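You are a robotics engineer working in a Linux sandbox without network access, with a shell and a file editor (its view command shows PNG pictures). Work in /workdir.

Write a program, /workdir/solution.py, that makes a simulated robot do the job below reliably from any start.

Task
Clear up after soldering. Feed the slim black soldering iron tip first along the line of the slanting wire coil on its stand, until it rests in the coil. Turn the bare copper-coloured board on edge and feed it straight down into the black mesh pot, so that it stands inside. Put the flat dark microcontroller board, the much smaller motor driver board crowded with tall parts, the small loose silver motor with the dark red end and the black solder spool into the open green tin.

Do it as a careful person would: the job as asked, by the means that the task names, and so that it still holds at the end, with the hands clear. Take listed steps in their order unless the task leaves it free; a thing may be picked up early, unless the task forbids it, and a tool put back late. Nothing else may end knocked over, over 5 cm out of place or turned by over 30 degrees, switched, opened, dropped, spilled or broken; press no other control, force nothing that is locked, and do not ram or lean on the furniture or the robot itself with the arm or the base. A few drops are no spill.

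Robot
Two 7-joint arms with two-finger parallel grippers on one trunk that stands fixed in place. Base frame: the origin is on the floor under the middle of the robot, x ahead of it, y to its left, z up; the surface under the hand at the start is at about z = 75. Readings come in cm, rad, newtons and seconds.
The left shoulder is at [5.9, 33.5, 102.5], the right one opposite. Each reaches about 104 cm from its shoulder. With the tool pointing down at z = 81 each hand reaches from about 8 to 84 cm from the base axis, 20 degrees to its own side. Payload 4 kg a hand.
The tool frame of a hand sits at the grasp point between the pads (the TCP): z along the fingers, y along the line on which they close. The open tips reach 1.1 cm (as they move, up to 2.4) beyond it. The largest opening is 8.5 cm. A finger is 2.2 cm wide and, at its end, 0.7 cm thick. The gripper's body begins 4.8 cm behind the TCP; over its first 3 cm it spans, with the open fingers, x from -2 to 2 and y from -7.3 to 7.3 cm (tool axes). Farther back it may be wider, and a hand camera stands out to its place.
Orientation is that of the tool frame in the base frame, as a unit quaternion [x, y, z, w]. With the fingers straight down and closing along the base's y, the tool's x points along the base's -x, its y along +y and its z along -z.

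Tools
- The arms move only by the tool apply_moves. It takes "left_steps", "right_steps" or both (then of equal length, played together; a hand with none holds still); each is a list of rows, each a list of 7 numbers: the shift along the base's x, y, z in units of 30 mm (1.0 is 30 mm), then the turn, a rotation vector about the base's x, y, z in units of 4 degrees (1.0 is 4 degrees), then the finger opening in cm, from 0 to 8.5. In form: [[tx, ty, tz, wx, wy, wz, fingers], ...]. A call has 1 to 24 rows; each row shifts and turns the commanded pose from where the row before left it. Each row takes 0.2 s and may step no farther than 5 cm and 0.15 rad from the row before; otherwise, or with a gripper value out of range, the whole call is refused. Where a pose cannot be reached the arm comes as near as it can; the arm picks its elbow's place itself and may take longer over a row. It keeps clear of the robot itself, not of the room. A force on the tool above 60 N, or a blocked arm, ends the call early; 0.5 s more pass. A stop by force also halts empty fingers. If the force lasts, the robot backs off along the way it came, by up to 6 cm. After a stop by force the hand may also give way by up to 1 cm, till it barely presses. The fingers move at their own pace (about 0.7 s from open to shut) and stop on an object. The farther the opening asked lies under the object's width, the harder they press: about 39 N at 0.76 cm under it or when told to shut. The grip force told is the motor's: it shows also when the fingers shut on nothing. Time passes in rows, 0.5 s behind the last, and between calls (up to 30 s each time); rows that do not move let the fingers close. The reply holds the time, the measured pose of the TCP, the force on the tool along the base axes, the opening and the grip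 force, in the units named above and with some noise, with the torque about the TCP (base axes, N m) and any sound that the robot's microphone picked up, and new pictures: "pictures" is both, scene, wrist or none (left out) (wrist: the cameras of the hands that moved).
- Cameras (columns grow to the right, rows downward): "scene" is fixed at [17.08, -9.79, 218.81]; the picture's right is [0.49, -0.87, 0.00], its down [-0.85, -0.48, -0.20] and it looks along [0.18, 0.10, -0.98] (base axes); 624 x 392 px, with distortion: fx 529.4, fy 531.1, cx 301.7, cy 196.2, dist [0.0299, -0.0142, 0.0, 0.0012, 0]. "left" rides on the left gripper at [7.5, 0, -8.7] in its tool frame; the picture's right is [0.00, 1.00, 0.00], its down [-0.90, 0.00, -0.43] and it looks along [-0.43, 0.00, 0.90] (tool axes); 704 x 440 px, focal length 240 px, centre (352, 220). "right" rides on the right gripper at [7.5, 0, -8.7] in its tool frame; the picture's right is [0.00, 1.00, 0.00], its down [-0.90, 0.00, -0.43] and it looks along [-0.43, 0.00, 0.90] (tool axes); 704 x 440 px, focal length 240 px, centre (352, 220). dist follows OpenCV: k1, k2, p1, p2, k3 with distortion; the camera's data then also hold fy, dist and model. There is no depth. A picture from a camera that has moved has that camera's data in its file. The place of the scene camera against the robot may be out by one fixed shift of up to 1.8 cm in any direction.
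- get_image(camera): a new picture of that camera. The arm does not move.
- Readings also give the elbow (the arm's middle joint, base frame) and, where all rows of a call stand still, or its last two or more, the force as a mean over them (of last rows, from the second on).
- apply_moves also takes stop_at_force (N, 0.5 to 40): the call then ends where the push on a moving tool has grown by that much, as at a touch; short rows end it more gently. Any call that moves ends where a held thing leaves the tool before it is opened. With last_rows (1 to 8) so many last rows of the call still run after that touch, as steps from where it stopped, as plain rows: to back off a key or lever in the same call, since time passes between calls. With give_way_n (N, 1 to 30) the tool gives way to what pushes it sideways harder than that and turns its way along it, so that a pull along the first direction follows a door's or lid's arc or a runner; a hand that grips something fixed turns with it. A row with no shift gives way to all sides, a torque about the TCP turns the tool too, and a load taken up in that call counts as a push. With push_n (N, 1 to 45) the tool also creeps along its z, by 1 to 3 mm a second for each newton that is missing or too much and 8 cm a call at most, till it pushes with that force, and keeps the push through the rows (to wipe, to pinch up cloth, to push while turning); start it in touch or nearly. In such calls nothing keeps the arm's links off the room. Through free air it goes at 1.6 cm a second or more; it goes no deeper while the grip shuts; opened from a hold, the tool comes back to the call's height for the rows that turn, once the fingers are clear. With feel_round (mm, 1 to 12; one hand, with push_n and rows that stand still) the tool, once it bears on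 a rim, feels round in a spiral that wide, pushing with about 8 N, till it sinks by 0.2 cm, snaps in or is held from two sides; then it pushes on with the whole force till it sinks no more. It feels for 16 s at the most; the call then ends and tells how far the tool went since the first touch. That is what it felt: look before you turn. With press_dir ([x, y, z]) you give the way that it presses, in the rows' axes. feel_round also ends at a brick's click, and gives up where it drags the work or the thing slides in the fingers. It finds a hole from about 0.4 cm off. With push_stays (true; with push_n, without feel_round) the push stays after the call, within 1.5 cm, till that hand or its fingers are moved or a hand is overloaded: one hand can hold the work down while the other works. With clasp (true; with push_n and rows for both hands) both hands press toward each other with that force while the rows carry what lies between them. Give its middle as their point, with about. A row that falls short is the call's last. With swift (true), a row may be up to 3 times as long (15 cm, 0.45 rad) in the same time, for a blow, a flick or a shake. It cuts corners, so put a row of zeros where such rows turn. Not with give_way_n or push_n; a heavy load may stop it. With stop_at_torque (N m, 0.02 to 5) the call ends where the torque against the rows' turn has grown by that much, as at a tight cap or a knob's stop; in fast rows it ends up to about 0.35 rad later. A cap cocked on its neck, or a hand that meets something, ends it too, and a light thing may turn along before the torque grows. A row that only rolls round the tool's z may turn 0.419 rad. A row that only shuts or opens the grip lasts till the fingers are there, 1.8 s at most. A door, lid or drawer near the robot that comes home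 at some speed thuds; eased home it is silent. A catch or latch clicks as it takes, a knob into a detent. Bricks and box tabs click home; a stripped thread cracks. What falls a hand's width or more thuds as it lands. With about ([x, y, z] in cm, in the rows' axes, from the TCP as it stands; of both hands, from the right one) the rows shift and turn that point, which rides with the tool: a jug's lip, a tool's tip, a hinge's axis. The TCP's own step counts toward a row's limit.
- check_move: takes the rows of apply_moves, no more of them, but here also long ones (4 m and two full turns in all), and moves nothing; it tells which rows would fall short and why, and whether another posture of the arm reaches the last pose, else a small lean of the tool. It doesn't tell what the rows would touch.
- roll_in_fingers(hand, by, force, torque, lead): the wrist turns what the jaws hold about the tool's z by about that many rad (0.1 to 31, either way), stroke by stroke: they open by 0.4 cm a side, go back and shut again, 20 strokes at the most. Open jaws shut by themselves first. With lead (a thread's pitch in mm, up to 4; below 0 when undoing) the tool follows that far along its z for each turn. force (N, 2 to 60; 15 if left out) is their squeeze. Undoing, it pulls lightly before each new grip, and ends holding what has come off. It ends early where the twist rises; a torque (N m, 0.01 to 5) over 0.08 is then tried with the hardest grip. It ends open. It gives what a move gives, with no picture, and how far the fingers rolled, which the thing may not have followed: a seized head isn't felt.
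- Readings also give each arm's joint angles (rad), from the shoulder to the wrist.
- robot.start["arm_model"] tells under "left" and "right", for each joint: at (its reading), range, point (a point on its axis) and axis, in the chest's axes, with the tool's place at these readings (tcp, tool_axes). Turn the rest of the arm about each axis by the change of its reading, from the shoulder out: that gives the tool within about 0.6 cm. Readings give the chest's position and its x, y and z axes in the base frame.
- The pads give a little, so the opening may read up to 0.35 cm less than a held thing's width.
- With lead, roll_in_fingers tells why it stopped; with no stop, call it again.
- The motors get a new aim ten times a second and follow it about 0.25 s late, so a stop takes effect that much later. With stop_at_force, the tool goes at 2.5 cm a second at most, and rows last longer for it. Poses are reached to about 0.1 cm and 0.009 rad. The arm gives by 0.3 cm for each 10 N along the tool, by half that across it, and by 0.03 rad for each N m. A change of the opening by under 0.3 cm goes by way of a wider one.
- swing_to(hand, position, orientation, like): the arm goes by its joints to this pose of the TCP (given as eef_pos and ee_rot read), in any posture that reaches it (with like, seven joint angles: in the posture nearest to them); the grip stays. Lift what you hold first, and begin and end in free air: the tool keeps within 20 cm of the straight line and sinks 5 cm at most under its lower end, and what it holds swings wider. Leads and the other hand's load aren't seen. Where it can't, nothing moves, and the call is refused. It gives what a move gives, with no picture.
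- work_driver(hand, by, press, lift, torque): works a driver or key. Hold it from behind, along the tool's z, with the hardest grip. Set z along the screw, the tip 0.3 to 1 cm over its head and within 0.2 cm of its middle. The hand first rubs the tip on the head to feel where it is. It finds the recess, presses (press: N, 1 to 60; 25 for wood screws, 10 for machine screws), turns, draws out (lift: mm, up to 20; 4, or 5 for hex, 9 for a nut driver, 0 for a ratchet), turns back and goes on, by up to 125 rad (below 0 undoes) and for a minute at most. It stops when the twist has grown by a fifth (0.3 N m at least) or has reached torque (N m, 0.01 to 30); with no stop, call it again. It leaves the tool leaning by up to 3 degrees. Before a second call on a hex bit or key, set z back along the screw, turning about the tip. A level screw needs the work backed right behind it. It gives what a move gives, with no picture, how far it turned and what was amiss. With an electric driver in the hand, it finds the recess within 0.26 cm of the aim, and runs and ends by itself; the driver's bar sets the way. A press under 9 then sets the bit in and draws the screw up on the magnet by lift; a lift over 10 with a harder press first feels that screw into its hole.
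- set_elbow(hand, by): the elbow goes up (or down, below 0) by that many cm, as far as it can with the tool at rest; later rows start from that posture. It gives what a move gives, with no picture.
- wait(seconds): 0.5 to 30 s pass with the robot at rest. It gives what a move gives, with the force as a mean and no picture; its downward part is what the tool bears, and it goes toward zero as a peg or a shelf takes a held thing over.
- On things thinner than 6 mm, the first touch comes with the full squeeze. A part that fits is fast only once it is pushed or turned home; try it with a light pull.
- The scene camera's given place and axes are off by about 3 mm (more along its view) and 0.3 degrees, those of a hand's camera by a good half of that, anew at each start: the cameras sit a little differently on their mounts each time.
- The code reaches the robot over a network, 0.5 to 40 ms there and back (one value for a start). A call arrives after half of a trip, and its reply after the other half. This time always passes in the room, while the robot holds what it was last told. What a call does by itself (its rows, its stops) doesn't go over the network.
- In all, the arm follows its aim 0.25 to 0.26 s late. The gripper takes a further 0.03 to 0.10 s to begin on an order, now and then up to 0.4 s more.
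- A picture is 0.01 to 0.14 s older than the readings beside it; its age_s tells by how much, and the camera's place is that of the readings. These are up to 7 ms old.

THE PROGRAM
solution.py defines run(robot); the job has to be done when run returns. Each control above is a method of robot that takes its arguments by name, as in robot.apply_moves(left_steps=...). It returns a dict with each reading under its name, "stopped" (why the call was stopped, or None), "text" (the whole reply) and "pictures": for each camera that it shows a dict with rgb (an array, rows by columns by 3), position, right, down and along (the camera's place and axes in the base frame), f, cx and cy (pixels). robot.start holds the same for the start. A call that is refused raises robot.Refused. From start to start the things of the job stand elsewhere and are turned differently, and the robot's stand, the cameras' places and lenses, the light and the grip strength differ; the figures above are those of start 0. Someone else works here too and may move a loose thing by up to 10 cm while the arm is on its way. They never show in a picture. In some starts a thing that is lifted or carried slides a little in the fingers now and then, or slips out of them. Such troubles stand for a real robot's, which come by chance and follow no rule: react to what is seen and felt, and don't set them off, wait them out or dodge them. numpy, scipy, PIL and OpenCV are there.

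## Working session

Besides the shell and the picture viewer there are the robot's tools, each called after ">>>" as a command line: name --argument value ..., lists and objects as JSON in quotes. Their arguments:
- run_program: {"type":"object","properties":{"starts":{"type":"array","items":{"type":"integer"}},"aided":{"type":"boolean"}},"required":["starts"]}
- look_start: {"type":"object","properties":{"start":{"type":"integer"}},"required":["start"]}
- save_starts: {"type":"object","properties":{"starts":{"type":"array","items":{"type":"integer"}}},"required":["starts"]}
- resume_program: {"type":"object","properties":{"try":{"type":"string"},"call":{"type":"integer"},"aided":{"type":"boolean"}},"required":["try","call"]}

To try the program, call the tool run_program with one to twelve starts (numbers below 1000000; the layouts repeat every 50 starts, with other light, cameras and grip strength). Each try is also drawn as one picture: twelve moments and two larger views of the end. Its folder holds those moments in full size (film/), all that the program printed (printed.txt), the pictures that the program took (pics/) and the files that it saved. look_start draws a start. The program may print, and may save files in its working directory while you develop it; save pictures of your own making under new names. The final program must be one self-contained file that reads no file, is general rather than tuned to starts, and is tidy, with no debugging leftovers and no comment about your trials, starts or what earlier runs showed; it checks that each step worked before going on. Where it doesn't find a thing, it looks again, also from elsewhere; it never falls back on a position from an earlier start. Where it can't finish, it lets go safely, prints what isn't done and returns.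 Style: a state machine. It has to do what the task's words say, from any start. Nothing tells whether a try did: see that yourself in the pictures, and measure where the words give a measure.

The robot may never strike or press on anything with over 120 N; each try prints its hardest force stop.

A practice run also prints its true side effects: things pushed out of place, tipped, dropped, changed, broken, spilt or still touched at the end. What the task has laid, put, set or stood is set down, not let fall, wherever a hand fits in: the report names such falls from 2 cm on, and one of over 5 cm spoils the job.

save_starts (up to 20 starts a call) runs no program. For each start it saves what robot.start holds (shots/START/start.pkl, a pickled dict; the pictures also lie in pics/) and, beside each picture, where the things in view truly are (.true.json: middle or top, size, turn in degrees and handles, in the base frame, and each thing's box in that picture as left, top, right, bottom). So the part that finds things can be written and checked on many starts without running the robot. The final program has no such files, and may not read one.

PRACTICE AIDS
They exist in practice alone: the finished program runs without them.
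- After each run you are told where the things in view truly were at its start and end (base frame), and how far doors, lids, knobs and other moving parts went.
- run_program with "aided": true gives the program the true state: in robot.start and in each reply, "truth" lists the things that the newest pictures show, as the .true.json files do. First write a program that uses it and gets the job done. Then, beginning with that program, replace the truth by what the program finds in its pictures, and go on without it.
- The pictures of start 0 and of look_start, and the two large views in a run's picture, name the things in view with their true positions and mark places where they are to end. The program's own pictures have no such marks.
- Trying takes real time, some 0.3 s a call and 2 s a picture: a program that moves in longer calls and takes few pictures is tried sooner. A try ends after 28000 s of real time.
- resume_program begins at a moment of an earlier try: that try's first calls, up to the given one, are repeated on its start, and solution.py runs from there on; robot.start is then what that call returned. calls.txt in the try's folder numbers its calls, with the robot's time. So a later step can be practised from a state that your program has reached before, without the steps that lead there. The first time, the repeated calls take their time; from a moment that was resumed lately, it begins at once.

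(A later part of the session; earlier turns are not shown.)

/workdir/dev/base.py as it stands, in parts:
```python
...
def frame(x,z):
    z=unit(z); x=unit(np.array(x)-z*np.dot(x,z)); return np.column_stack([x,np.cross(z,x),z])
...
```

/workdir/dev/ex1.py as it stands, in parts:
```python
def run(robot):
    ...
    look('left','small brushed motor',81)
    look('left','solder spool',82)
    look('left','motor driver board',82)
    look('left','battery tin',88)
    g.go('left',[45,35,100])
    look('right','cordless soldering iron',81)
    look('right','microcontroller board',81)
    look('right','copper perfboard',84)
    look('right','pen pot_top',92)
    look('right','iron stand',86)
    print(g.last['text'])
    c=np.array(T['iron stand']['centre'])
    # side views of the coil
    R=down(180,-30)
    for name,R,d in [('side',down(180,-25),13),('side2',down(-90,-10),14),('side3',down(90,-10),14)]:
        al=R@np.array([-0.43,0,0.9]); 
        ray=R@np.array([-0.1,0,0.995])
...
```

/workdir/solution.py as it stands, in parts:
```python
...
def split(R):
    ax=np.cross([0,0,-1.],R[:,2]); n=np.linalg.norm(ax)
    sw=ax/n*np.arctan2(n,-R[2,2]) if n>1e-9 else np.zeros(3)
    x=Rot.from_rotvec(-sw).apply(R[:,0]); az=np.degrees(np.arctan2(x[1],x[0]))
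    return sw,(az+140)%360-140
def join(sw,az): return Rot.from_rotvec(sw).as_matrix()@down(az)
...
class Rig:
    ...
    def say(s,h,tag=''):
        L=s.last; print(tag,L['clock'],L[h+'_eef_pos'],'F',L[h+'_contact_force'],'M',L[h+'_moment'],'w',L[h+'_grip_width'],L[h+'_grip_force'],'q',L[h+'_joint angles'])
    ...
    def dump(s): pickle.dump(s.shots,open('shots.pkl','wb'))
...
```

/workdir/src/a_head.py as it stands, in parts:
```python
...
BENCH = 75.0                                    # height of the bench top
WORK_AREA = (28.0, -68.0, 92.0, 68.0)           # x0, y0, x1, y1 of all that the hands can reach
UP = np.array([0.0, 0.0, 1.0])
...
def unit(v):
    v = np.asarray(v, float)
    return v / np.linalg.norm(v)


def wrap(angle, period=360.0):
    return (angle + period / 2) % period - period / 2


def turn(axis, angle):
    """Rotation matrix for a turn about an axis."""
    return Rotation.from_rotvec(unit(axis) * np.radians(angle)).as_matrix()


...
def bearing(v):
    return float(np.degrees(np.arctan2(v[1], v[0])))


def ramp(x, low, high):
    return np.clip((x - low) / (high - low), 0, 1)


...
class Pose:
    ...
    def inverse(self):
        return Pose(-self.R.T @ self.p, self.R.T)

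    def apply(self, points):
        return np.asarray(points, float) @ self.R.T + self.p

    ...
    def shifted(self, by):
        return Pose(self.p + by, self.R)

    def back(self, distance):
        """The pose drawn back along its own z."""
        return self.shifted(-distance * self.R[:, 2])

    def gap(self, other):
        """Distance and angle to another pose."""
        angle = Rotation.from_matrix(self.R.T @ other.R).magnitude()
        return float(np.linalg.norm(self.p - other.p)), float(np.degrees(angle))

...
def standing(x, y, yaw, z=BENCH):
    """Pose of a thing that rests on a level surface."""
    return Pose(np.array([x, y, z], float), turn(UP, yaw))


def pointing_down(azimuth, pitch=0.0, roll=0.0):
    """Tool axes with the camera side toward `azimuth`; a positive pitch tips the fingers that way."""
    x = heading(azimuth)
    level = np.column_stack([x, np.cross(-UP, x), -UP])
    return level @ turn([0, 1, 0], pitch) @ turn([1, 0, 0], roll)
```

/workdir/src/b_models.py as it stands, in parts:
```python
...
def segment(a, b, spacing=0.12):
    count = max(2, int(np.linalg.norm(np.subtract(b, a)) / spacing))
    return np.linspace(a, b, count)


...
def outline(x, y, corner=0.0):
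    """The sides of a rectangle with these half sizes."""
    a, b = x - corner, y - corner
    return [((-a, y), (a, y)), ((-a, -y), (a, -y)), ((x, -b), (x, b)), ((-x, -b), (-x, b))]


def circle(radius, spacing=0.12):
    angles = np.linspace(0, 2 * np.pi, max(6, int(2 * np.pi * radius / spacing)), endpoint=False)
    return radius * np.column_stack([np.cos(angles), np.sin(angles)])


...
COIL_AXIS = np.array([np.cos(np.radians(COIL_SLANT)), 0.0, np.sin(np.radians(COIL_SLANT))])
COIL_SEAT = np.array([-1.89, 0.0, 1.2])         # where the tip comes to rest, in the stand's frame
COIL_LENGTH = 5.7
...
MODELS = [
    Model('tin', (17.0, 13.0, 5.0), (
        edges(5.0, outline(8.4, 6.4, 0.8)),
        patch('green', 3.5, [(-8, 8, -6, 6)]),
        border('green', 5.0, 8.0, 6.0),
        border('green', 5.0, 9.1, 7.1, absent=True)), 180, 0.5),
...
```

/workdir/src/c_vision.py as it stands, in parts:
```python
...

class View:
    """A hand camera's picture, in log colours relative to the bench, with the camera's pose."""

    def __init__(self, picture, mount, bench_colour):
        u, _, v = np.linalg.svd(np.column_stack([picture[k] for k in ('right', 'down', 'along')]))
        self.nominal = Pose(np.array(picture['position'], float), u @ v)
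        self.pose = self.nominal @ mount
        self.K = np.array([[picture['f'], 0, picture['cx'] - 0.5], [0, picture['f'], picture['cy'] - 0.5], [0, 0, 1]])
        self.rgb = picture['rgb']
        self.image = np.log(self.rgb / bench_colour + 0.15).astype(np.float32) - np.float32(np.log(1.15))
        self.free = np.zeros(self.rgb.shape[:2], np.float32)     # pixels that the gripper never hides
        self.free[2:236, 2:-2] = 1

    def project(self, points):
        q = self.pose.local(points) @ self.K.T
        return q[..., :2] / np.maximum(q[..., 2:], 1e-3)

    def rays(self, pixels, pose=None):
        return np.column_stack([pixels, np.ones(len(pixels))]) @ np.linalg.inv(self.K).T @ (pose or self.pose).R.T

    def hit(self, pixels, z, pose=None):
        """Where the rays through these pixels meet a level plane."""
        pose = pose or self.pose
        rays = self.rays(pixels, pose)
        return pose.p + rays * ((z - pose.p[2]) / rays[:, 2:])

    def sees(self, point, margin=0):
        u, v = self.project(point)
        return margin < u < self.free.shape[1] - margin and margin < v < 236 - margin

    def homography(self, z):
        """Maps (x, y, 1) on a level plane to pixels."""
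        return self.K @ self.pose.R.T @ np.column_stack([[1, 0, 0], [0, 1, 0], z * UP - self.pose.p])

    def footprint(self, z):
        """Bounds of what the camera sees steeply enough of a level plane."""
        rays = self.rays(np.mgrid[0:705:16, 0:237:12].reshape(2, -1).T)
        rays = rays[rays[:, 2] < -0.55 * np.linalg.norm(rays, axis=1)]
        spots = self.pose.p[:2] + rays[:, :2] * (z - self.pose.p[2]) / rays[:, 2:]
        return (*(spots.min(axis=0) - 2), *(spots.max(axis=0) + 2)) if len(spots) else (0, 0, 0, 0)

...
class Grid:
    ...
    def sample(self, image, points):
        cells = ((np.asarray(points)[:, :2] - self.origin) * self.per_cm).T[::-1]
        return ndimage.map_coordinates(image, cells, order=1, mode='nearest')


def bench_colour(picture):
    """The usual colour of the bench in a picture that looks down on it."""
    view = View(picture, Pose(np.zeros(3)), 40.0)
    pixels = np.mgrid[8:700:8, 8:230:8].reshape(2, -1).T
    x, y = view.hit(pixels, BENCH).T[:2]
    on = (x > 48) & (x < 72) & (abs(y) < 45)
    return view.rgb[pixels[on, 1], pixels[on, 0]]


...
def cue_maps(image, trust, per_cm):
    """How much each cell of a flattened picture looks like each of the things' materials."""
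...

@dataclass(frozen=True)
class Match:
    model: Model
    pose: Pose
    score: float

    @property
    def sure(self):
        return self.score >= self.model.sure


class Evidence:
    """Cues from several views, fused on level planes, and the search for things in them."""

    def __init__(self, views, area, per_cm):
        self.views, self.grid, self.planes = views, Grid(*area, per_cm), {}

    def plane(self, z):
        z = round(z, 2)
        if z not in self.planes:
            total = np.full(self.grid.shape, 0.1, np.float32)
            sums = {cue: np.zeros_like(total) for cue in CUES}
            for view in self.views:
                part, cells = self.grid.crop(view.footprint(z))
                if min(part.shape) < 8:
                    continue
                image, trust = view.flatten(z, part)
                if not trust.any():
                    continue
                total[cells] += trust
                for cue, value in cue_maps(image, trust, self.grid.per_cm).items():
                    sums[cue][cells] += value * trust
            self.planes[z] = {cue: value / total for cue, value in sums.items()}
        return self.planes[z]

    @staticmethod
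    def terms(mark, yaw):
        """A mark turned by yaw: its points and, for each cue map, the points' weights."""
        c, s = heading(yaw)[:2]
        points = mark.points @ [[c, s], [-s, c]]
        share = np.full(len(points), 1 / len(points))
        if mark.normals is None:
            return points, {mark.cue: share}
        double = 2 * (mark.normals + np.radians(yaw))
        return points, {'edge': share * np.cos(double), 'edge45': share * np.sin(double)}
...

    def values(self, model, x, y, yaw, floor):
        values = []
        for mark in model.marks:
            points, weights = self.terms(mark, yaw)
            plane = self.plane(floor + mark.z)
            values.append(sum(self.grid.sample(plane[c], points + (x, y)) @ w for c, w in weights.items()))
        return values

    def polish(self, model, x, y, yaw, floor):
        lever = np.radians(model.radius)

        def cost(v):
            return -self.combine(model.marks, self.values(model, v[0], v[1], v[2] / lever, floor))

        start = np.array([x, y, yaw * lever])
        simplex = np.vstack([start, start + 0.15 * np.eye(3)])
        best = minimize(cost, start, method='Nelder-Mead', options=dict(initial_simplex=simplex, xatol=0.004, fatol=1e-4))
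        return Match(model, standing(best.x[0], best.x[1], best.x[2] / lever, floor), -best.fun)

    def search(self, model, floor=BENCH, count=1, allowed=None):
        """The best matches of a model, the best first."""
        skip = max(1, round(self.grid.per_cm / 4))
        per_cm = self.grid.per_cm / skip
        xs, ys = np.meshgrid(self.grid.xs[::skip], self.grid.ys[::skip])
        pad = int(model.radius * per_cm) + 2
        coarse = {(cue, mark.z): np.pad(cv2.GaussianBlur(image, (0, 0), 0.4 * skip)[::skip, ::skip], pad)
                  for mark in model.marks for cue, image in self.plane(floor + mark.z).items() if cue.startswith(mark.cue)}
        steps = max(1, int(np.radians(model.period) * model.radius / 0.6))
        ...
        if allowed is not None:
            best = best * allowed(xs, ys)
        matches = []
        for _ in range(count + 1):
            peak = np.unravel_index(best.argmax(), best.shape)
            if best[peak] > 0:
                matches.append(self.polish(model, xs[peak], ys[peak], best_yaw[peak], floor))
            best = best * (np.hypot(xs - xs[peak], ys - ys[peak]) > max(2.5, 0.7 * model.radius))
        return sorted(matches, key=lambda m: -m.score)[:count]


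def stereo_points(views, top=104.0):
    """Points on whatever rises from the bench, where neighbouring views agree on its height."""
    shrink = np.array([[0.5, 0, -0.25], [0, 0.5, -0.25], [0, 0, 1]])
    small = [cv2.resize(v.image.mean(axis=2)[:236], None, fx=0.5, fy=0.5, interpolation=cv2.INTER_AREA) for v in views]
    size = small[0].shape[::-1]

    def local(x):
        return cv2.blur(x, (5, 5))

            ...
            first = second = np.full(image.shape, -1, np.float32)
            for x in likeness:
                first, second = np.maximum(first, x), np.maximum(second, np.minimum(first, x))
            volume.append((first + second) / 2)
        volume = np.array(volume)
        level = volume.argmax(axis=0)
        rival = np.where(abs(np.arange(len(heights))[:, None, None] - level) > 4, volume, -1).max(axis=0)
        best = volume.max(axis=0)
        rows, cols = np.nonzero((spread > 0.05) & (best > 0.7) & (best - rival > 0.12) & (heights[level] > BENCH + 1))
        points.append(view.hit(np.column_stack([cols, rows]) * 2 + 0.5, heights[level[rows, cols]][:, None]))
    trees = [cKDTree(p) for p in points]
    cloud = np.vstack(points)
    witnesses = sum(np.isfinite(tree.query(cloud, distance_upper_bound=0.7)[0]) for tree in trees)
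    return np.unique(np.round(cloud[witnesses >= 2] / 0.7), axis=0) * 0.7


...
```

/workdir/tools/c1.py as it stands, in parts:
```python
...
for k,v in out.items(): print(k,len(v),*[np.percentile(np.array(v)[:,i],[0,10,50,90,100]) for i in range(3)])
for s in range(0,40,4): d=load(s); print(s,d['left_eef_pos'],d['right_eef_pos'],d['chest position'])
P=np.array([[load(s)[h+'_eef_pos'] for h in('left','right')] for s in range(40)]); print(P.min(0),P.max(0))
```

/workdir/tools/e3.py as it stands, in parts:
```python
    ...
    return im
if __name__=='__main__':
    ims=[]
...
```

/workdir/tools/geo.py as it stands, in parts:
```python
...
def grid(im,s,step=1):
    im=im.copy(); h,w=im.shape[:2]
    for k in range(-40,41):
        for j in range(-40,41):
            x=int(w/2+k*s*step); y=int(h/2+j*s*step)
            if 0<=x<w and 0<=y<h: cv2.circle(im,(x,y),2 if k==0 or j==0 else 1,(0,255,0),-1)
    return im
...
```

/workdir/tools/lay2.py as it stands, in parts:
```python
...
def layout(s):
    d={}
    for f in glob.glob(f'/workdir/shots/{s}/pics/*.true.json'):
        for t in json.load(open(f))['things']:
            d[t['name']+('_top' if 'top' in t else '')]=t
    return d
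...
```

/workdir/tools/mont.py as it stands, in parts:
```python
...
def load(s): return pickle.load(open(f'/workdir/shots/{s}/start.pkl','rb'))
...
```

View /workdir/v/a.png

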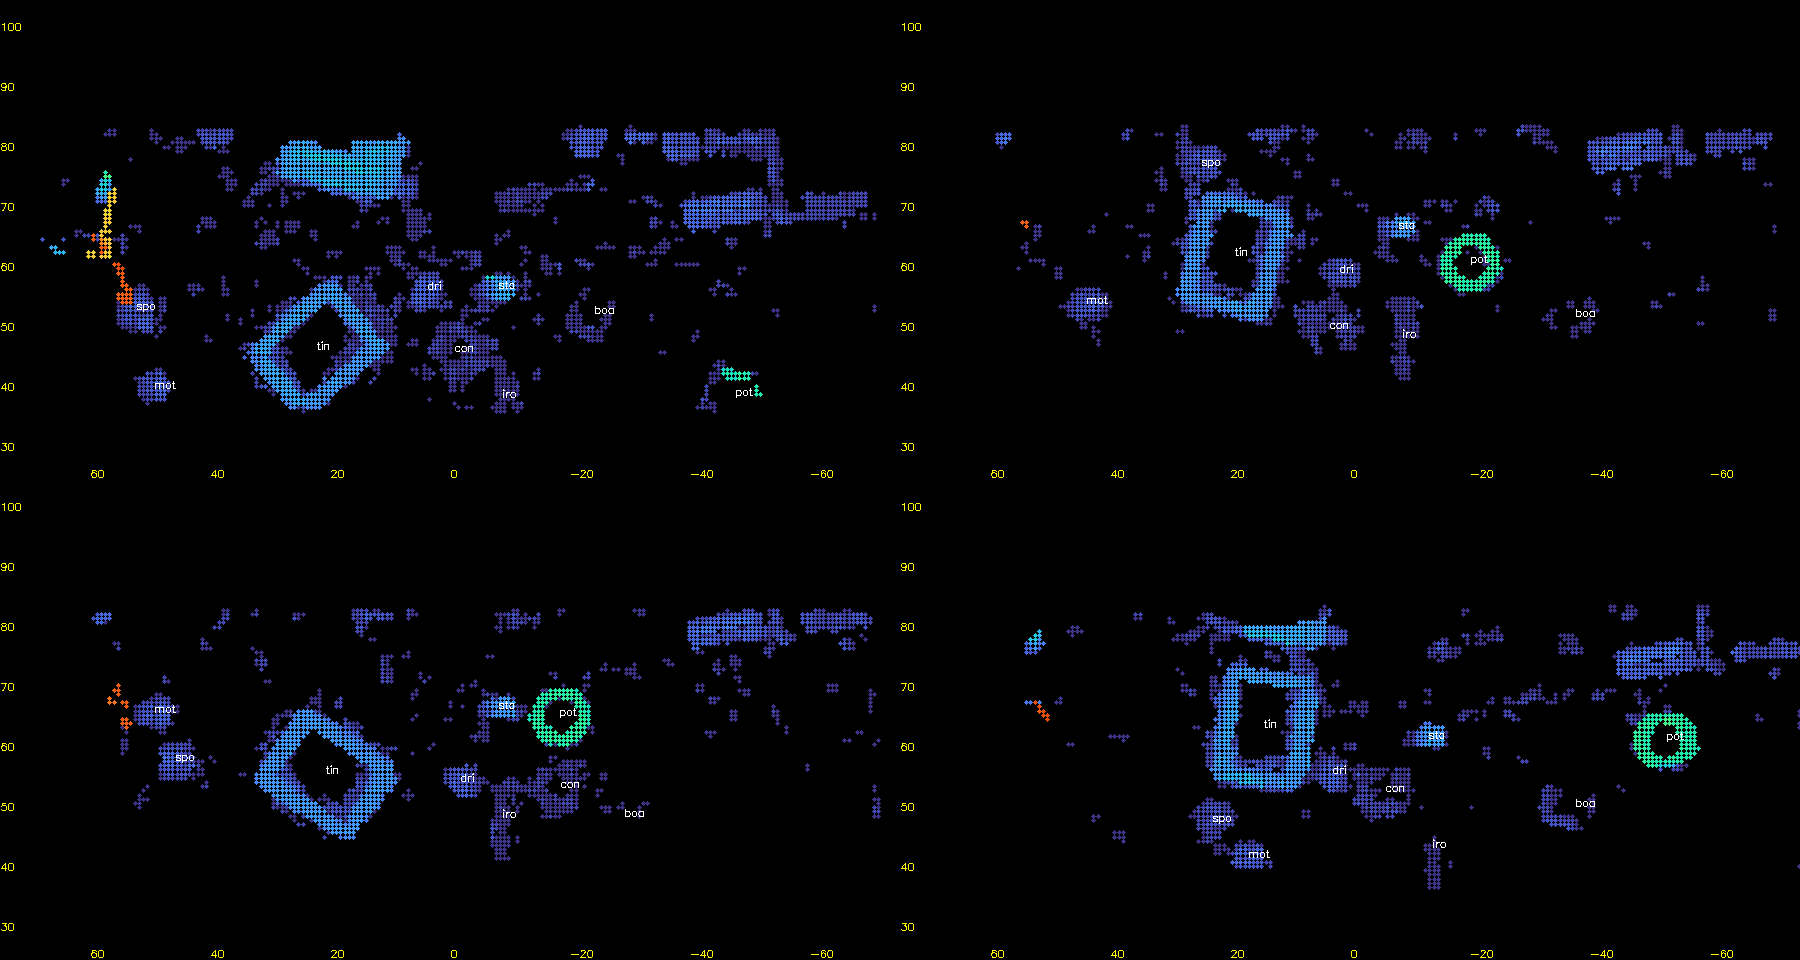

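```bash
cd /workdir && cat > src/b2_shapes.py <<'E'

# ---------------------------------------------------------------- shapes and grasps

CAMERA = np.array([7.5, 0.0, -8.7])             # a hand camera's place in its tool frame
TIN_FLOOR = POT_FLOOR = BENCH + 0.4
IRON_TIP = np.array([6.2, 0.0, 0.6])            # in the iron's frame


def tip_reach(opening):
    """How far the finger tips stand out beyond the TCP."""
    return np.sqrt(5.75 ** 2 - (opening / 2 - 0.55) ** 2) - 3.3


def gripper_boxes(opening):
    """Boxes (x0, y0, z0, x1, y1, z1) round the hand, in the tool frame and mirrored in y."""
    pad, tip = opening / 2, tip_reach(opening)
    levels = np.linspace(tip - 4.4, -6.5, 5)
    widths = np.linspace(pad + 2.8, 6.3 + 0.12 * opening, 5)
    return np.array([
        (-1.1, pad, tip - 0.7, 1.1, pad + 0.7, tip),
        (-1.1, pad, tip - 3.0, 1.1, pad + 1.3, tip - 0.7),
        (-1.1, pad, tip - 3.7, 1.1, pad + 2.0, tip - 3.0),
        (-1.8, pad, tip - 4.4, 1.8, pad + 2.7, tip - 3.7),
        *((-2.0, pad * (1 - k / 4), levels[k], 2.0, widths[k], levels[k - 1]) for k in range(1, 5)),
        (-2.0, 0.0, -9.0, 2.0, widths[-1], -6.5),
        (-3.8, 0.0, -14.0, 3.8, 3.8, -7.8),
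        (3.8, 0.0, -11.4, 9.8, 1.9, -8.2),
        (-5.6, 0.0, -11.6, -3.8, 1.8, -8.2),
        (3.5, 0.0, -16.5, 8.0, 4.5, -14.0),
        (-4.7, 0.0, -37.0, 4.7, 4.7, -14.0)])


def corners(box):
    return np.array(list(itertools.product(*np.reshape(box, (2, 3)).T)))


def bounds(model):
    x, y, z = model.size
    return np.array([-x / 2, -y / 2, 0, x / 2, y / 2, z])


def box_distance(points, boxes):
    """Distance of each point from the nearest of the boxes."""
    outside = np.maximum(np.maximum(boxes[:, :3] - points[:, None], points[:, None] - boxes[:, 3:]), 0)
    return np.sqrt((outside ** 2).sum(axis=2).min(axis=1))


def surface(model):
    """Points on a thing's walls and top, in its own frame."""
    x, y, z = np.array(model.size) * (0.5, 0.5, 1)
    if model.name == 'stand':
        across = np.array([np.cross([0, 1, 0], COIL_AXIS), [0, 1, 0]])
        coil = [COIL_SEAT + s * COIL_AXIS + circle(0.85, 0.6) @ across for s in np.linspace(-0.5, COIL_LENGTH, 10)]
        plate = np.vstack([segment((*a, 0.3), (*b, 0.3), 0.5) for a, b in outline(x, y)])
        return np.vstack([plate, *coil])
    loops = []
    scales = {'tin': (1, 0.965), 'pot': (1,)}.get(model.name, (1, 0.6, 0.2))
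    for scale in scales:
        loop = circle(x, 0.5) if model.round else np.vstack([segment(a, b, 0.45) for a, b in outline(x, y)])
        heights = np.arange(z, 0, -0.9) if scale > 0.9 else [z]
        loops += [np.column_stack([loop * scale, np.full(len(loop), h)]) for h in heights]
    return np.vstack(loops)


@dataclass(frozen=True)
class Grasp:
    tool: Pose                                  # in the thing's frame
    width: float
    opening: float
    cost: float


def grasps(azimuths, width, point, lowest, pitches, rolls=(0,), spare=(1.8, 0.9), cost=0.0):
    """Grasps round a point of a thing that leave the fingers `lowest` above the surface."""
    for azimuth, pitch, roll, extra in itertools.product(azimuths, pitches, rolls, spare):
        R = pointing_down(azimuth, pitch, roll)
        depth = (point[2] - lowest - 1.1 * abs(R[2, 0]) - (width / 2 + extra / 2 + 0.3) * abs(R[2, 1])) / -R[2, 2]
        tool = Pose(np.array(point) + R[:, 2] * (depth - tip_reach(width)), R)
        lean = abs(pitch - pitches[0]) + 1.5 * abs(roll)
        yield Grasp(tool, width, min(width + extra, 8.5), cost + lean / 25 + 0.6 * (spare[0] - extra))


def edge_grasps(azimuths, width, cost=0.0):
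    """Grasps of the thin board: the hand leans, so that a corner of each pad bites its edge."""
    for azimuth, pitch in itertools.product(azimuths, (-20, 20)):
        R = pointing_down(azimuth, pitch)
        corner = np.array([-1.1 * np.sign(pitch), 0, tip_reach(width + 0.7)])
        yield Grasp(Pose(-R @ corner, R), width, width + 0.7, cost)


LEANS = (0, 12, -12, 24, -24, 34, -34)
GRASPS = {
    'iron': [*grasps((0,), 1.2, (-1.0, 0, 0.6), 0.08, (10, 0, 18), spare=(1.6, 0.8))],
    'board': [*edge_grasps((90, 270), 5.0), *edge_grasps((0, 180), 6.6, cost=1.5)],
    'controller': [*grasps((90, 270), 5.6, (0, 0.3, 0.7), 0.12, LEANS),
                   *grasps((0, 180), 6.9, (0, 0, 0.7), 0.12, LEANS, spare=(1.4, 0.9), cost=2.0)],
    'driver': [*grasps((0, 180), 2.4, (0, 0, 1.3), 0.25, LEANS, (0, 10, -10)),
               *grasps((90, 270), 4.4, (0, 0, 1.3), 0.25, LEANS, cost=2.0)],
    'motor': [*grasps((90, 270), 2.4, (0, 0, 1.2), 0.2, LEANS, (0, 10, -10, 20, -20))],
    'spool': [*grasps(range(0, 360, 15), 4.4, (0, 0, 1.2), 0.3, LEANS)]}


@dataclass(frozen=True)
class Load:
    """A thing in a hand."""
    model: Model
    pose: Pose                                  # in the tool frame
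    width: float


class Obstacles:
    """Points that the hand has to keep away from, each with a margin of its own."""

    def __init__(self, things, clutter):
        points = [match.pose.apply(SURFACES[match.model]) for match in things]
        self.points = np.vstack([*points, clutter])
        self.margins = np.zeros(len(self.points))
        self.margins[len(self.points) - len(clutter):] = np.where(clutter[:, 2] > BENCH + 12, 2.5, 0.0)

    def room(self, tool, opening, load=None):
        """Free room round the hand and what it holds, up to 4 cm."""
        q = tool.local(self.points)
        near = (abs(q[:, 0] - 1) < 15) & (abs(q[:, 1]) < 13) & (abs(q[:, 2] + 14) < 28)
        q, margins = q[near], self.margins[near]
        distance = box_distance(np.column_stack([q[:, 0], abs(q[:, 1]), q[:, 2]]), gripper_boxes(opening))
        if load:
            distance = np.minimum(distance, solid_distance(load.model, load.pose.local(q)))
        return float(np.min(distance - margins, initial=4.0))


def solid_distance(model, points):
    """Distance from a thing of points given in its frame."""
    if model.round:
        points = np.column_stack([np.hypot(*points[:, :2].T), np.zeros(len(points)), points[:, 2]])
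    return box_distance(points, bounds(model)[None])


def lowest_point(tool, opening, load=None):
    boxes = gripper_boxes(opening)
    up = tool.R[2] * (1, -np.sign(tool.R[2, 1]), 1)
    low = tool.p[2] + np.minimum(boxes[:, :3] * up, boxes[:, 3:] * up).sum(axis=1).min()
    return min(low, (tool @ load.pose).apply(corners(bounds(load.model)))[:, 2].min()) if load else low


SURFACES = {model: surface(model) for model in MODELS}

E
cat > src/d_arm.py <<'E'

# ---------------------------------------------------------------- the hands

class Trouble(Exception):
    """A step went wrong and has to be taken up again."""


class Dropped(Trouble):
    def __init__(self, match):
        super().__init__(f'the {match.model.name} left the fingers')
        self.match = match


def swing_and_azimuth(R):
    """Splits tool axes into the lean from straight down and the turn about the vertical."""
    axis = np.cross(-UP, R[:, 2])
    size = np.linalg.norm(axis)
    swing = axis / size * np.arctan2(size, -R[2, 2]) if size > 1e-9 else np.zeros(3)
    return swing, bearing(Rotation.from_rotvec(-swing).apply(R[:, 0]))


class Hand:
    """One arm with its gripper and camera."""

    def __init__(self, robot, side, readings):
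        self.robot, self.side, self.readings = robot, side, readings
        self.sign = 1 if side == 'left' else -1
        self.shoulder = np.array([5.9, 33.5 * self.sign, 102.5])
        self.home = Pose(np.array([40.0, 42.0 * self.sign, 106.0]), pointing_down(0))
        self.aim = 8.5                          # the opening last asked for
        self.load = None
        self.mount = Pose(np.zeros(3))
        self.bench_colour = np.full(3, 40.0)

    @property
    def pose(self):
        return Pose(np.array(self.readings[f'{self.side}_eef_pos'], float),
                    Rotation.from_quat(self.readings[f'{self.side}_ee_rot']).as_matrix())

    @property
    def width(self):
        return float(np.clip(self.readings[f'{self.side}_grip_width'], 0, 8.5))

    def outward(self, pose):
        """From the shoulder to the wrist."""
        return pose.back(31).p - self.shoulder

    def azimuth(self, pose):
        """The camera side's azimuth, counted so that it never passes the wrist's stop."""
        arm = bearing(self.outward(pose))
        return arm + wrap(swing_and_azimuth(pose.R)[1] - arm)

    def strain(self, pose):
        """How near a pose lies to the arm's limits; infinite beyond them."""
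        arm = self.outward(pose)
        span = np.linalg.norm(arm)
        twist = abs(self.azimuth(pose) - bearing(arm))
        if not 25 < span < 71.5 or twist > 150:
            return np.inf
        dip = np.degrees(np.arccos((span ** 2 + 31.4 ** 2 - 42.1 ** 2) / (2 * span * 31.4)))
        forearm = turn(np.cross(UP, arm), dip) @ arm / span
        bend = np.degrees(np.arccos(np.clip(forearm @ pose.R[:, 2], -1, 1)))
        if bend > 110:
            return np.inf
        return float(ramp(span, 65, 71.5) + ramp(twist, 90, 150) + ramp(bend, 95, 110) + ramp(bend, 20, 0))

    def between(self, a, b, step, angle, eased=False):
        """Poses from a to b, no farther apart than this step and angle."""
        swings = [swing_and_azimuth(pose.R)[0] for pose in (a, b)]
        first, last = self.azimuth(a), self.azimuth(b)
        total = np.degrees(np.linalg.norm(swings[1] - swings[0])) + abs(last - first)
        count = max(np.linalg.norm(b.p - a.p) / step, total / angle, 1e-3)
        shares = np.linspace(0, 1, int(np.ceil(count * (1.5 if eased else 1))) + 1)[1:]
        if eased:
            shares = shares ** 2 * (3 - 2 * shares)
        return [Pose(a.p + (b.p - a.p) * t, Rotation.from_rotvec(swings[0] * (1 - t) + swings[1] * t).as_matrix()
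                     @ pointing_down(first + (last - first) * t)) for t in shares]

    def rows(self, poses):
        chain = [self.pose, *poses]
        return [[*map(float, (b.p - a.p) / 3), *map(float, np.degrees(Rotation.from_matrix(b.R @ a.R.T).as_rotvec()) / 4),
                 float(self.aim)] for a, b in zip(chain, chain[1:])]

    def can_follow(self, waypoints):
        """Asks the robot whether the arm gets through these poses."""
        chain = [self.pose, *waypoints]
        poses = [p for a, b in zip(chain, chain[1:]) for p in self.between(a, b, 40, 50)]
        try:
            reply = self.robot.check_move(**{f'{self.side}_steps': self.rows(poses[:24])})
        except self.robot.Refused:
            return False
        return not reply.get(f'{self.side} hand would fall short')

    def play(self, rows, guard=None):
        """Plays rows; tells whether the guard force ended them."""
        for first in range(0, len(rows), 24):
            options = {'stop_at_force': guard} if guard else {}
            reply = self.robot.apply_moves(**{f'{self.side}_steps': rows[first:first + 24]}, **options)
            self.readings.update(reply)
            stopped = reply['stopped'] or ''
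            if self.load and ('held thing left' in stopped or self.width < max(self.load.width - 0.55, 0.06)):
                load, self.load = self.load, None
                raise Dropped(Match(load.model, self.pose @ load.pose, 0.0))
            if stopped and guard:
                return True
            if stopped:
                raise Trouble(f'the {self.side} arm was stopped')
        return False

    def move(self, *waypoints):
        """Goes through free air."""
        chain = [self.pose, *waypoints]
        step, angle = (3.0, 7.0) if self.load else (4.5, 8.0)
        self.play(self.rows([p for a, b in zip(chain, chain[1:]) for p in self.between(a, b, step, angle, eased=True)]))
        distance, angle = self.pose.gap(chain[-1])
        if distance > 1.2 or angle > 5:
            raise Trouble(f'the {self.side} arm fell short')

    def settle(self, goal, tolerance=0.08):
        """Takes out the small error that a move leaves."""
        for _ in range(3):
            distance, angle = self.pose.gap(goal)
            if distance > tolerance or angle > 5 * tolerance:
                self.play(self.rows([*self.between(self.pose, goal, 1.0, 3.0), goal]))

    def creep(self, goal, step, guard):
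        """Goes slowly and stops at a touch; tells whether it did."""
        return self.play(self.rows([*self.between(self.pose, goal, step, 2.0), goal]), guard)

    def fingers(self, opening):
        self.aim = float(np.clip(opening, 0, 8.5))
        self.play(self.rows([self.pose] * 3))

    def let_go(self, spare):
        self.load = None
        self.fingers(self.width + spare)

    def look(self):
        picture = self.robot.get_image(camera=self.side)['pictures'][self.side]
        return View(picture, self.mount, self.bench_colour, self.width, self.load)

E
python3 - <<'E'
s=open('/workdir/src/c_vision.py').read()
a=s.index("class View:"); b=s.index("    def rays(")
s=s[:a]+'''class View:
    """A hand camera's picture, in log colours relative to the bench, with the camera's pose."""

    def __init__(self, picture, mount, bench_colour, opening, load=None):
        u, _, v = np.linalg.svd(np.column_stack([picture[k] for k in ('right', 'down', 'along')]))
        self.nominal = Pose(np.array(picture['position'], float), u @ v)
        self.tool = self.nominal @ CAMERA.inverse()
        self.K = np.array([[picture['f'], 0, picture['cx'] - 0.5], [0, picture['f'], picture['cy'] - 0.5], [0, 0, 1]])
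        self.rgb = picture['rgb']
        self.correct(mount, bench_colour)
        self.past_fingers = np.zeros(self.rgb.shape[:2], np.float32)
        self.past_fingers[2:LAST_ROW, 2:-2] = 1
        for box, side in itertools.product(gripper_boxes(opening)[:6], (1, -1)):
            self.hide(self.past_fingers, self.tool.apply(corners(box) * (1, side, 1)), 5)
        self.free = self.past_fingers.copy()    # pixels that neither the hand nor its load hides
        if load:
            self.hide(self.free, (self.tool @ load.pose).apply(corners(bounds(load.model))), 10)

    def correct(self, mount, bench_colour):
        self.pose = self.nominal @ mount
        self.image = np.log((self.rgb / bench_colour + 0.15) / 1.15).astype(np.float32)

    def hide(self, mask, points, margin):
        hull = cv2.convexHull(np.clip(self.project(points), -3000, 3000).astype(np.int32))
        cv2.fillConvexPoly(mask, hull, 0)
        cv2.polylines(mask, [hull], True, 0, 2 * margin)

    def project(self, points):
        q = self.pose.local(points) @ self.K.T
        return q[..., :2] / np.maximum(q[..., 2:], 1e-3)

'''+s[b:]
a=s.index("    def sees("); b=s.index("    def homography")
s=s[:a]+s[b:]
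s=s.replace("np.mgrid[0:705:16, 0:237:12]","np.mgrid[0:705:16, 0:LAST_ROW + 1:12]")
s=s.replace("class View:","LAST_ROW = 336                                  # below this row a picture shows little but the gripper\n\n\nclass View:",1)
a=s.index("def bench_colour("); b=s.index("CUES =")
s=s[:a]+'''def bench_colour(views):
    """The usual colour of the bench in pictures that look down on it."""
    pixels = np.mgrid[8:700:8, 8:230:8].reshape(2, -1).T
    samples = []
    for view in views:
        x, y = view.hit(pixels, BENCH).T[:2]
        u, v = pixels[(x > 48) & (x < 72) & (abs(y) < 45)].T
        samples.append(view.rgb[v, u])
    return np.maximum(np.median(np.vstack(samples), axis=0), 5)


'''+s[b:]
a=s.index("@dataclass(frozen=True)\nclass Match"); b=s.index("class Evidence")
s=s[:a]+'''@dataclass(frozen=True)
class Match:
    model: Model
    pose: Pose
    score: float
    seen: float = 1.0                           # the share of the thing that was in view

    @property
    def sure(self):
        return self.score >= self.model.sure


def combine(marks, values):
    """Weighted geometric mean over the expected marks, lowered by those that should be absent."""
    norm = sum(m.weight for m in marks if not m.absent)
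    logs = [m.weight * np.log(np.clip(1 - v if m.absent else v + 0.02, 0.02, 1)) for m, v in zip(marks, values)]
    return np.exp(sum(logs) / norm)


def climb(score, start, step):
    """The nearest peak of a function of a few variables."""
    simplex = np.vstack([start, start + step * np.eye(len(start))])
    best = minimize(lambda v: -score(v), start, method='Nelder-Mead',
                    options=dict(initial_simplex=simplex, xatol=0.004, fatol=1e-4))
    return best.x, -best.fun


'''+s[b:]
a=s.index("    @staticmethod\n    def combine"); b=s.index("    def search(")
s=s[:a]+'''    def values(self, model, x, y, yaw, floor):
        """For each mark: its cue's mean where it is in view, and how much of it is."""
        values, shares = [], []
        for mark in model.marks:
            points, weights = self.terms(mark, yaw)
            plane, points = self.plane(floor + mark.z), points + (x, y)
            shares.append(self.grid.sample(plane['seen'], points).mean())
            values.append(sum(self.grid.sample(plane[c], points) @ w for c, w in weights.items()) / max(shares[-1], 0.2))
        return values, shares

    def polish(self, model, x, y, yaw, floor):
        lever = np.radians(model.radius)
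        start = np.array([x, y, yaw * lever])

        def score(v):
            values = self.values(model, v[0], v[1], v[2] / lever, floor)[0]
            return combine(model.marks, values) * (1 - 0.01 * np.sum((v - start) ** 2))

        (x, y, turned), top = climb(score, start, 0.15)
        seen = np.mean(self.values(model, x, y, turned / lever, floor)[1])
        return Match(model, standing(x, y, turned / lever, floor), float(top), float(seen))

'''+s[b:]
s=s.replace("self.combine(model.marks","combine(model.marks")
s=s.replace("            self.planes[z] = {cue: value / total for cue, value in sums.items()}","            self.planes[z] = {cue: value / total for cue, value in sums.items()} | {'seen': 1 - 0.03 / total}")
s=s.replace("np.full(self.grid.shape, 0.1, np.float32)","np.full(self.grid.shape, 0.03, np.float32)")
s=s.replace("sorted(matches, key=lambda m: -m.score)","sorted(matches, key=lambda m: -m.score * min(1, m.seen / 0.8))")
s=s.replace("def stereo_points(",'''class Sight:
    """Cues in one picture, for a thing that doesn't lie level."""

    def __init__(self, view, point):
        self.view = view
        per_cm = view.K[0, 0] / view.pose.local(point)[2]
        self.cues = cue_maps(view.image, view.past_fingers, per_cm) | {'seen': view.past_fingers}

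    def values(self, marks, pose):
        values = []
        for mark in marks:
            points = np.column_stack([mark.points, np.full(len(mark.points), mark.z)])
            pixels = self.view.project(pose.apply(points))

            def at(cue):
                return ndimage.map_coordinates(self.cues[cue], pixels.T[::-1], order=1)

            value = at(mark.cue)
            if mark.normals is not None:
                along = np.column_stack([-np.sin(mark.normals), np.cos(mark.normals), 0 * mark.normals])
                du, dv = (self.view.project(pose.apply(points + 0.05 * along)) - pixels).T
                double = 2 * np.arctan2(du, -dv)
                value = value * np.cos(double) + at('edge45') * np.sin(double)
            seen = at('seen')
            values.append(value @ seen / max(seen.sum(), 0.2 * len(seen)))
        return values

    def score(self, marks, pose):
        return float(combine(marks, self.values(marks, pose)))

    def in_grip(self, tool, load, marks):
        """Where a held thing sits now; it can only slide on the pads and turn between them."""
        pivot = np.array([0, 0, tip_reach(load.width) - 0.5])

        def slid(v):
            R = turn([0, 1, 0], np.degrees(v[2] / 4))
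            return Pose(pivot - R @ pivot + (v[0], 0, v[1]), R) @ load.pose

        def score(v):
            return self.score(marks, tool @ slid(v))

        tries = sorted(itertools.product(np.linspace(-1.2, 1.2, 9), repeat=3), key=lambda v: -score(v))
        best, top = max((climb(score, np.array(v), 0.12) for v in [(0, 0, 0), *tries[:4]]), key=lambda r: r[1])
        return replace(load, pose=slid(best)), top


def stereo_points(''')
s=s.replace("(heights[level] > BENCH + 1))","(heights[level] > BENCH + 1.7))")
open('/workdir/src/c_vision.py','w').write(s)
s=open('/workdir/src/b2_shapes.py').read()
s=s.replace("CAMERA = np.array([7.5, 0.0, -8.7])             # a hand camera's place in its tool frame",
"CAMERA = Pose(np.array([7.5, 0.0, -8.7]), turn([0, 1, 0], -25.5) @ turn(UP, 90))     # in its tool frame")
open('/workdir/src/b2_shapes.py','w').write(s)
s=open('/workdir/src/b_models.py').read()
s=s.replace("@dataclass(frozen=True)\nclass Model","@dataclass(frozen=True, eq=False)\nclass Model")
open('/workdir/src/b_models.py','w').write(s)
E
python3 -c "
from tools.mont import load
import numpy as np
from scipy.spatial.transform import Rotation as R
for s in (0,1,2):
  d=load(s); p=d['pictures']['left']; T=R.from_quat(d['left_ee_rot']).as_matrix()
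  print((np.array(p['position'])-d['left_eef_pos'])@T, T.T@p['along'], T.T@p['right'],np.degrees(np.arcsin(-(T.T@p['along'])[0])),p['f'],p['cx'],p['cy'],p.keys())
"; grep -rn "fall short" dev/*.py runs/*/printed.txt | cut -c1-400 | head -5
```

```text
[ 7.5   0.03 -8.73] [-4.305e-01 -3.000e-04  9.025e-01] [6.e-04 1.e+00 6.e-04] 25.49929558078532 239.5 352.0 220.0 dict_keys(['position', 'right', 'down', 'along', 'f', 'cx', 'cy', 'age_s', 'rgb'])
[ 7.52 -0.01 -8.73] [-4.295e-01  8.000e-04  9.030e-01] [ 5.e-04  1.e+00 -6.e-04] 25.43583307395584 239.5 352.0 220.0 dict_keys(['position', 'right', 'down', 'along', 'f', 'cx', 'cy', 'age_s', 'rgb'])
[ 7.492525   -0.03       -8.74500252] [-4.29594939e-01  4.00000000e-04  9.02960995e-01] [-4.01199199e-04  1.00000000e+00 -5.99198801e-04] 25.441856703612217 239.5 352.0 220.0 dict_keys(['position', 'right', 'down', 'along', 'f', 'cx', 'cy', 'age_s', 'rgb'])
runs/004_start0/printed.txt:2:{'stopped': None, 'text': 'left hand would fall short: row 1, 2 (row 1: the arm would meet the other arm; short by 0.9 cm and 0.0 rad; no clear posture reaches the last pose from here)', 'left hand would fall short': 'row 1, 2 (row 1: the arm would meet the other arm; short by 0.9 cm and 0.0 rad; no clear posture reaches the last pose from here)', 'truth': [{'name': '
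```

```bash
cd /workdir && cat > src/e_world.py <<'E'

# ---------------------------------------------------------------- what is known, and planning

PARTS = ('controller', 'driver', 'motor', 'spool')
HOVER = 10.0                                    # a grasp begins this far back along the fingers
CARRY = BENCH + 6.0                             # height of a carried thing's underside
SLOTS = {'controller': (-4.2, 0.0), 'driver': (2.0, 3.6), 'motor': (2.0, -3.8), 'spool': (5.5, 0.0)}


def models_of(name):
    return [model for model in MODELS if model.name == name]


def crowding(room):
    return np.inf if room < 0.1 else 2.5 * max(0.0, 1.3 - room) ** 2


def coil_pose(stand, out=0.0, roll=0.0):
    """The iron on the coil's line, with its tip `out` short of the seat."""
    top = turn(COIL_AXIS, roll) @ np.cross(COIL_AXIS, [0, 1, 0])
    R = np.column_stack([-COIL_AXIS, np.cross(top, -COIL_AXIS), top])
    return stand @ Pose(COIL_SEAT + out * COIL_AXIS - R @ IRON_TIP, R)


def load_of(match, grasp):
    return Load(match.model, grasp.tool.inverse(), grasp.width)


class World:
    """Where the things are thought to be, and what the hands can do among them."""

    def __init__(self):
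        self.things = {}                        # name -> Match
        self.clutter = np.zeros((0, 3))         # points on everything else that rises from the bench
        self.free_spots = np.zeros((0, 2))      # bare places on the bench

    def obstacles(self, without=(), extra=()):
        return Obstacles([m for name, m in self.things.items() if name not in without] + list(extra), self.clutter)

    def in_tin(self, point):
        tin = self.things.get('tin')
        return bool(tin) and bool(np.all(abs(tin.pose.local(point)[:2]) < np.array(tin.model.size[:2]) / 2 - 0.5))

    def floor_at(self, name, point):
        return TIN_FLOOR if name != 'tin' and self.in_tin(point) else BENCH

    def seated_iron(self):
        return Match(models_of('iron')[0], coil_pose(self.things['stand'].pose), 1.0)

    def unclaimed(self, name):
        """Tells the places that no other small thing takes up."""
        def allowed(xs, ys):
            free = np.ones(xs.shape, bool)
            for other, match in self.things.items():
                if other != name and other in (*PARTS, 'stand') and name in PARTS:
                    free &= np.hypot(xs - match.pose.p[0], ys - match.pose.p[1]) > 0.45 * min(match.model.size[:2]) + 0.8
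            return free
        return allowed

    def spot(self, name, views, around, radius):
        """The best match for a thing within this radius, in any of its resting positions."""
        matches = []
        unclaimed = self.unclaimed(name)
        half = radius + max(model.radius for model in models_of(name)) + 1.5
        evidence = Evidence(views, (*(around[:2] - half), *(around[:2] + half)), 14 if radius < 5 else 8)
        for model in models_of(name):
            for match in evidence.search(model, self.floor_at(name, around), 1, lambda xs, ys: unclaimed(xs, ys)
                                         & (np.hypot(xs - around[0], ys - around[1]) < radius)):
                floor = self.floor_at(name, match.pose.p)
                matches.append(evidence.polish(model, *match.pose.p[:2], match.pose.yaw, floor))
        return max((m for m in matches if m.seen > 0.45), key=lambda m: m.score / m.model.sure, default=None)

    def update(self, match):
        """Takes a new sighting; tells how far the thing is from where it was thought to be."""
        old = self.things.get(match.model.name)
        if old is None or old.model is not match.model:
            self.things[match.model.name] = match
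            return np.inf
        turned = wrap(match.pose.yaw - old.pose.yaw, match.model.period) if match.model.period else 0.0
        pose = standing(*match.pose.p[:2], old.pose.yaw + turned, match.pose.p[2])
        self.things[match.model.name] = replace(match, pose=pose)
        return float(np.linalg.norm(pose.p - old.pose.p) + abs(np.radians(turned)) * max(match.model.size) / 2)

    def map_clutter(self, views, evidence):
        """Notes what else is on the bench, and where it is bare."""
        cloud = stereo_points(views)
        plane = evidence.plane(BENCH + 0.3)
        rows, cols = np.nonzero(np.hypot(plane['edge'], plane['edge45']) > 0.45)
        litter = np.column_stack([evidence.grid.xs[cols], evidence.grid.ys[rows], np.full(len(rows), BENCH)])
        for match in self.things.values():
            cloud = cloud[solid_distance(match.model, match.pose.local(cloud)) > 2.0]
            litter = litter[solid_distance(match.model, match.pose.local(litter)) > 2.0]
        self.clutter = cloud
        among = cv2.convexHull(np.array([m.pose.p[:2] for m in self.things.values()], np.float32))
        spots = np.array([s for s in itertools.product(np.arange(36.0, 72, 2), np.arange(-30.0, 45, 2))
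                          if cv2.pointPolygonTest(among, s, True) > 1.0]).reshape(-1, 2)
        self.free_spots = spots[cKDTree(litter[:, :2]).query_ball_point(spots, 4.5, return_length=True) < 12]

    def route(self, hand, goal):
        """Waypoints that bring the hand to the goal clear of everything, or None."""
        start, obstacles = hand.pose, self.obstacles()
        opening = hand.load.width if hand.load else max(hand.width, hand.aim)
        ends = [(pose, obstacles.room(pose, opening, hand.load) - 0.1) for pose in (start, goal)]
        floor = min(BENCH + 4, *(lowest_point(pose, opening, hand.load) for pose in (start, goal))) - 0.4

        def passable(pose, margin):
            needed = min(margin, *(room + 0.2 * (pose.gap(end) @ np.array([1, 0.15])) for end, room in ends))
            return lowest_point(pose, opening, hand.load) > floor and obstacles.room(pose, opening, hand.load) >= needed

        def at(pose, z):
            return pose.shifted((z - pose.p[2]) * UP)

        top = max(start.p[2], goal.p[2])
        detours = [[], [Pose(start.p, goal.R)], [Pose(goal.p, start.R)]]
        for z in top + np.array([0.0, 3, 6, 10, 15]):
            detours += [[at(start, z)], [at(goal, z)], [at(start, z), at(goal, z)]]
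        for x, y, z in itertools.product((42, 52), hand.sign * np.array([8, 20, 34]), (top, top + 5, top + 11)):
            hub = np.array([x, y, z], float)
            detours += [[Pose(hub, start.R)], [Pose(hub, goal.R)], [Pose(hub, start.R), Pose(hub, goal.R)],
                        [start.back(6), Pose(hub, start.R), Pose(hub, goal.R), goal.back(6)]]

        def effort(vias):
            chain = [start, *vias, goal]
            rise = max(pose.p[2] for pose in chain) - top
            return sum(a.gap(b)[0] + 1 for a, b in zip(chain, chain[1:])) + (3 * rise if hand.load else 0)

        detours = sorted((v for v in detours if all(np.isfinite(hand.strain(pose)) for pose in v)), key=effort)
        checks = 0
        for margin, vias in itertools.product((2.0, 0.9), detours):
            chain = [start, *vias, goal]
            if all(passable(pose, margin) for a, b in zip(chain, chain[1:]) for pose in hand.between(a, b, 1.2, 5)):
                if hand.can_follow(chain[1:]):
                    return chain[1:]
                checks += 1
                if checks > 10:
                    break
        return None

    def look_poses(self, hand, point, distance, azimuth):
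        """Poses that put a point in the clear part of the picture, the best first."""
        obstacles, options = self.obstacles(), []
        for offset, pitch, extra in itertools.product((0, 25, -25, 50, -50, 90, -90), (0, 15, -15, 30, 45), (0, 5, 12)):
            R = pointing_down(azimuth + offset, pitch)
            pose = Pose(point - R @ (CAMERA.p + (distance + extra) * unit([-0.16, 0, 1])), R)
            cost = abs(offset) / 50 + abs(pitch) / 25 + extra / 6 + hand.strain(pose)
            if np.isfinite(cost) and obstacles.room(pose, 8.5, hand.load) > 2.0 \
                    and lowest_point(pose, 0.0, hand.load) > CARRY - 0.1:
                options.append((cost, pose))
        return [pose for _, pose in sorted(options, key=lambda o: o[0])]

    @staticmethod
    def lift(obstacles, tool, load, height):
        """The roomier way to raise a thing by this much: straight up or along the fingers."""
        ways = [UP, tool.R[:, 2] / tool.R[2, 2]]
        rooms = [min(obstacles.room(tool.shifted(way * h), load.width, load) for h in np.linspace(1, height, 4)) for way in ways]
        best = int(rooms[1] > rooms[0] + 0.2)
        return tool.shifted(ways[best] * height), rooms[best]

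    def picks(self, hand, match, obstacles, suits=None):
        """The grasps of a thing that this hand can make, as (cost, grasp), the best first."""
        options = []
        for grasp in GRASPS[match.model.name]:
            tool = match.pose @ grasp.tool
            cost = grasp.cost + hand.strain(tool) + hand.strain(tool.back(HOVER))
            if np.isfinite(cost) and (suits is None or suits(grasp)):
                cost += crowding(min(obstacles.room(tool.back(d), grasp.opening) for d in (0, 1.5, 3, 6)))
                cost += crowding(obstacles.room(tool.back(HOVER), grasp.opening) - 0.7)
                if np.isfinite(cost):
                    options.append((cost, grasp))
        return sorted(options, key=lambda o: o[0])

    @staticmethod
    def place_cost(hand, load, place, obstacles):
        """What it takes to lower a load straight down to this place and open the fingers."""
        tool = place @ load.pose.inverse()
        cost = hand.strain(tool) + hand.strain(tool.back(HOVER))
        for height in (0, 1.2, 2.5, 4, 6):
            if np.isfinite(cost):
                room = obstacles.room(tool.shifted(height * UP), min(load.width + 0.6, 8.5), load)
                cost += crowding(room) * (0.5 if height == 0 else 0.1)
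        return cost

    def tin_place(self, hand, load):
        """The best free place in the tin for a load, as (cost, pose), or None."""
        tin, obstacles = self.things['tin'].pose, self.obstacles(without=[load.model.name])
        slot, outline_points = SLOTS[load.model.name], corners(bounds(load.model))
        yaws = np.arange(0, 360, 30 if load.model.round else 45)
        options = []
        for x, y, yaw in itertools.product(np.arange(-6.4, 6.5, 0.4), np.arange(-4.4, 4.5, 0.4), yaws):
            options.append((0.7 * np.hypot(x - slot[0], y - slot[1]), x, y, yaw))
        spans = {yaw: abs(outline_points @ turn(UP, 0 if load.model.round else yaw).T).max(axis=0) for yaw in yaws}
        best = None
        for bias, x, y, yaw in sorted(options):
            if best and bias > best[0]:
                break
            if abs(x) + spans[yaw][0] < 7.8 and abs(y) + spans[yaw][1] < 5.8:
                place = tin @ standing(x, y, yaw, TIN_FLOOR - BENCH)
                cost = bias + self.place_cost(hand, load, place, obstacles)
                if cost < (best[0] if best else np.inf):
                    best = cost, place
        return best

    def bench_place(self, hand, load, near, good=None):
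        """A bare place on the bench for a load, well away from the other things, or None."""
        name = load.model.name
        obstacles = self.obstacles(without=[name], extra=[self.seated_iron()] if name != 'iron' else [])
        gaps = cKDTree(obstacles.points[obstacles.points[:, 2] < BENCH + 14, :2]).query(self.free_spots)[0]
        gaps = gaps - np.hypot(*load.model.size[:2]) / 2
        ranks = np.linalg.norm(self.free_spots - near[:2], axis=1) / 10 + np.maximum(4 - gaps, 0)
        for k in np.argsort(ranks):
            if gaps[k] > -1.5:
                places = [standing(*self.free_spots[k], yaw) for yaw in range(0, 360, 30)]
                costs = [self.place_cost(hand, load, place, obstacles) + hand.pose.gap(place @ load.pose.inverse())[1] / 180
                         for place in places]
                for j in np.argsort(costs)[:6]:
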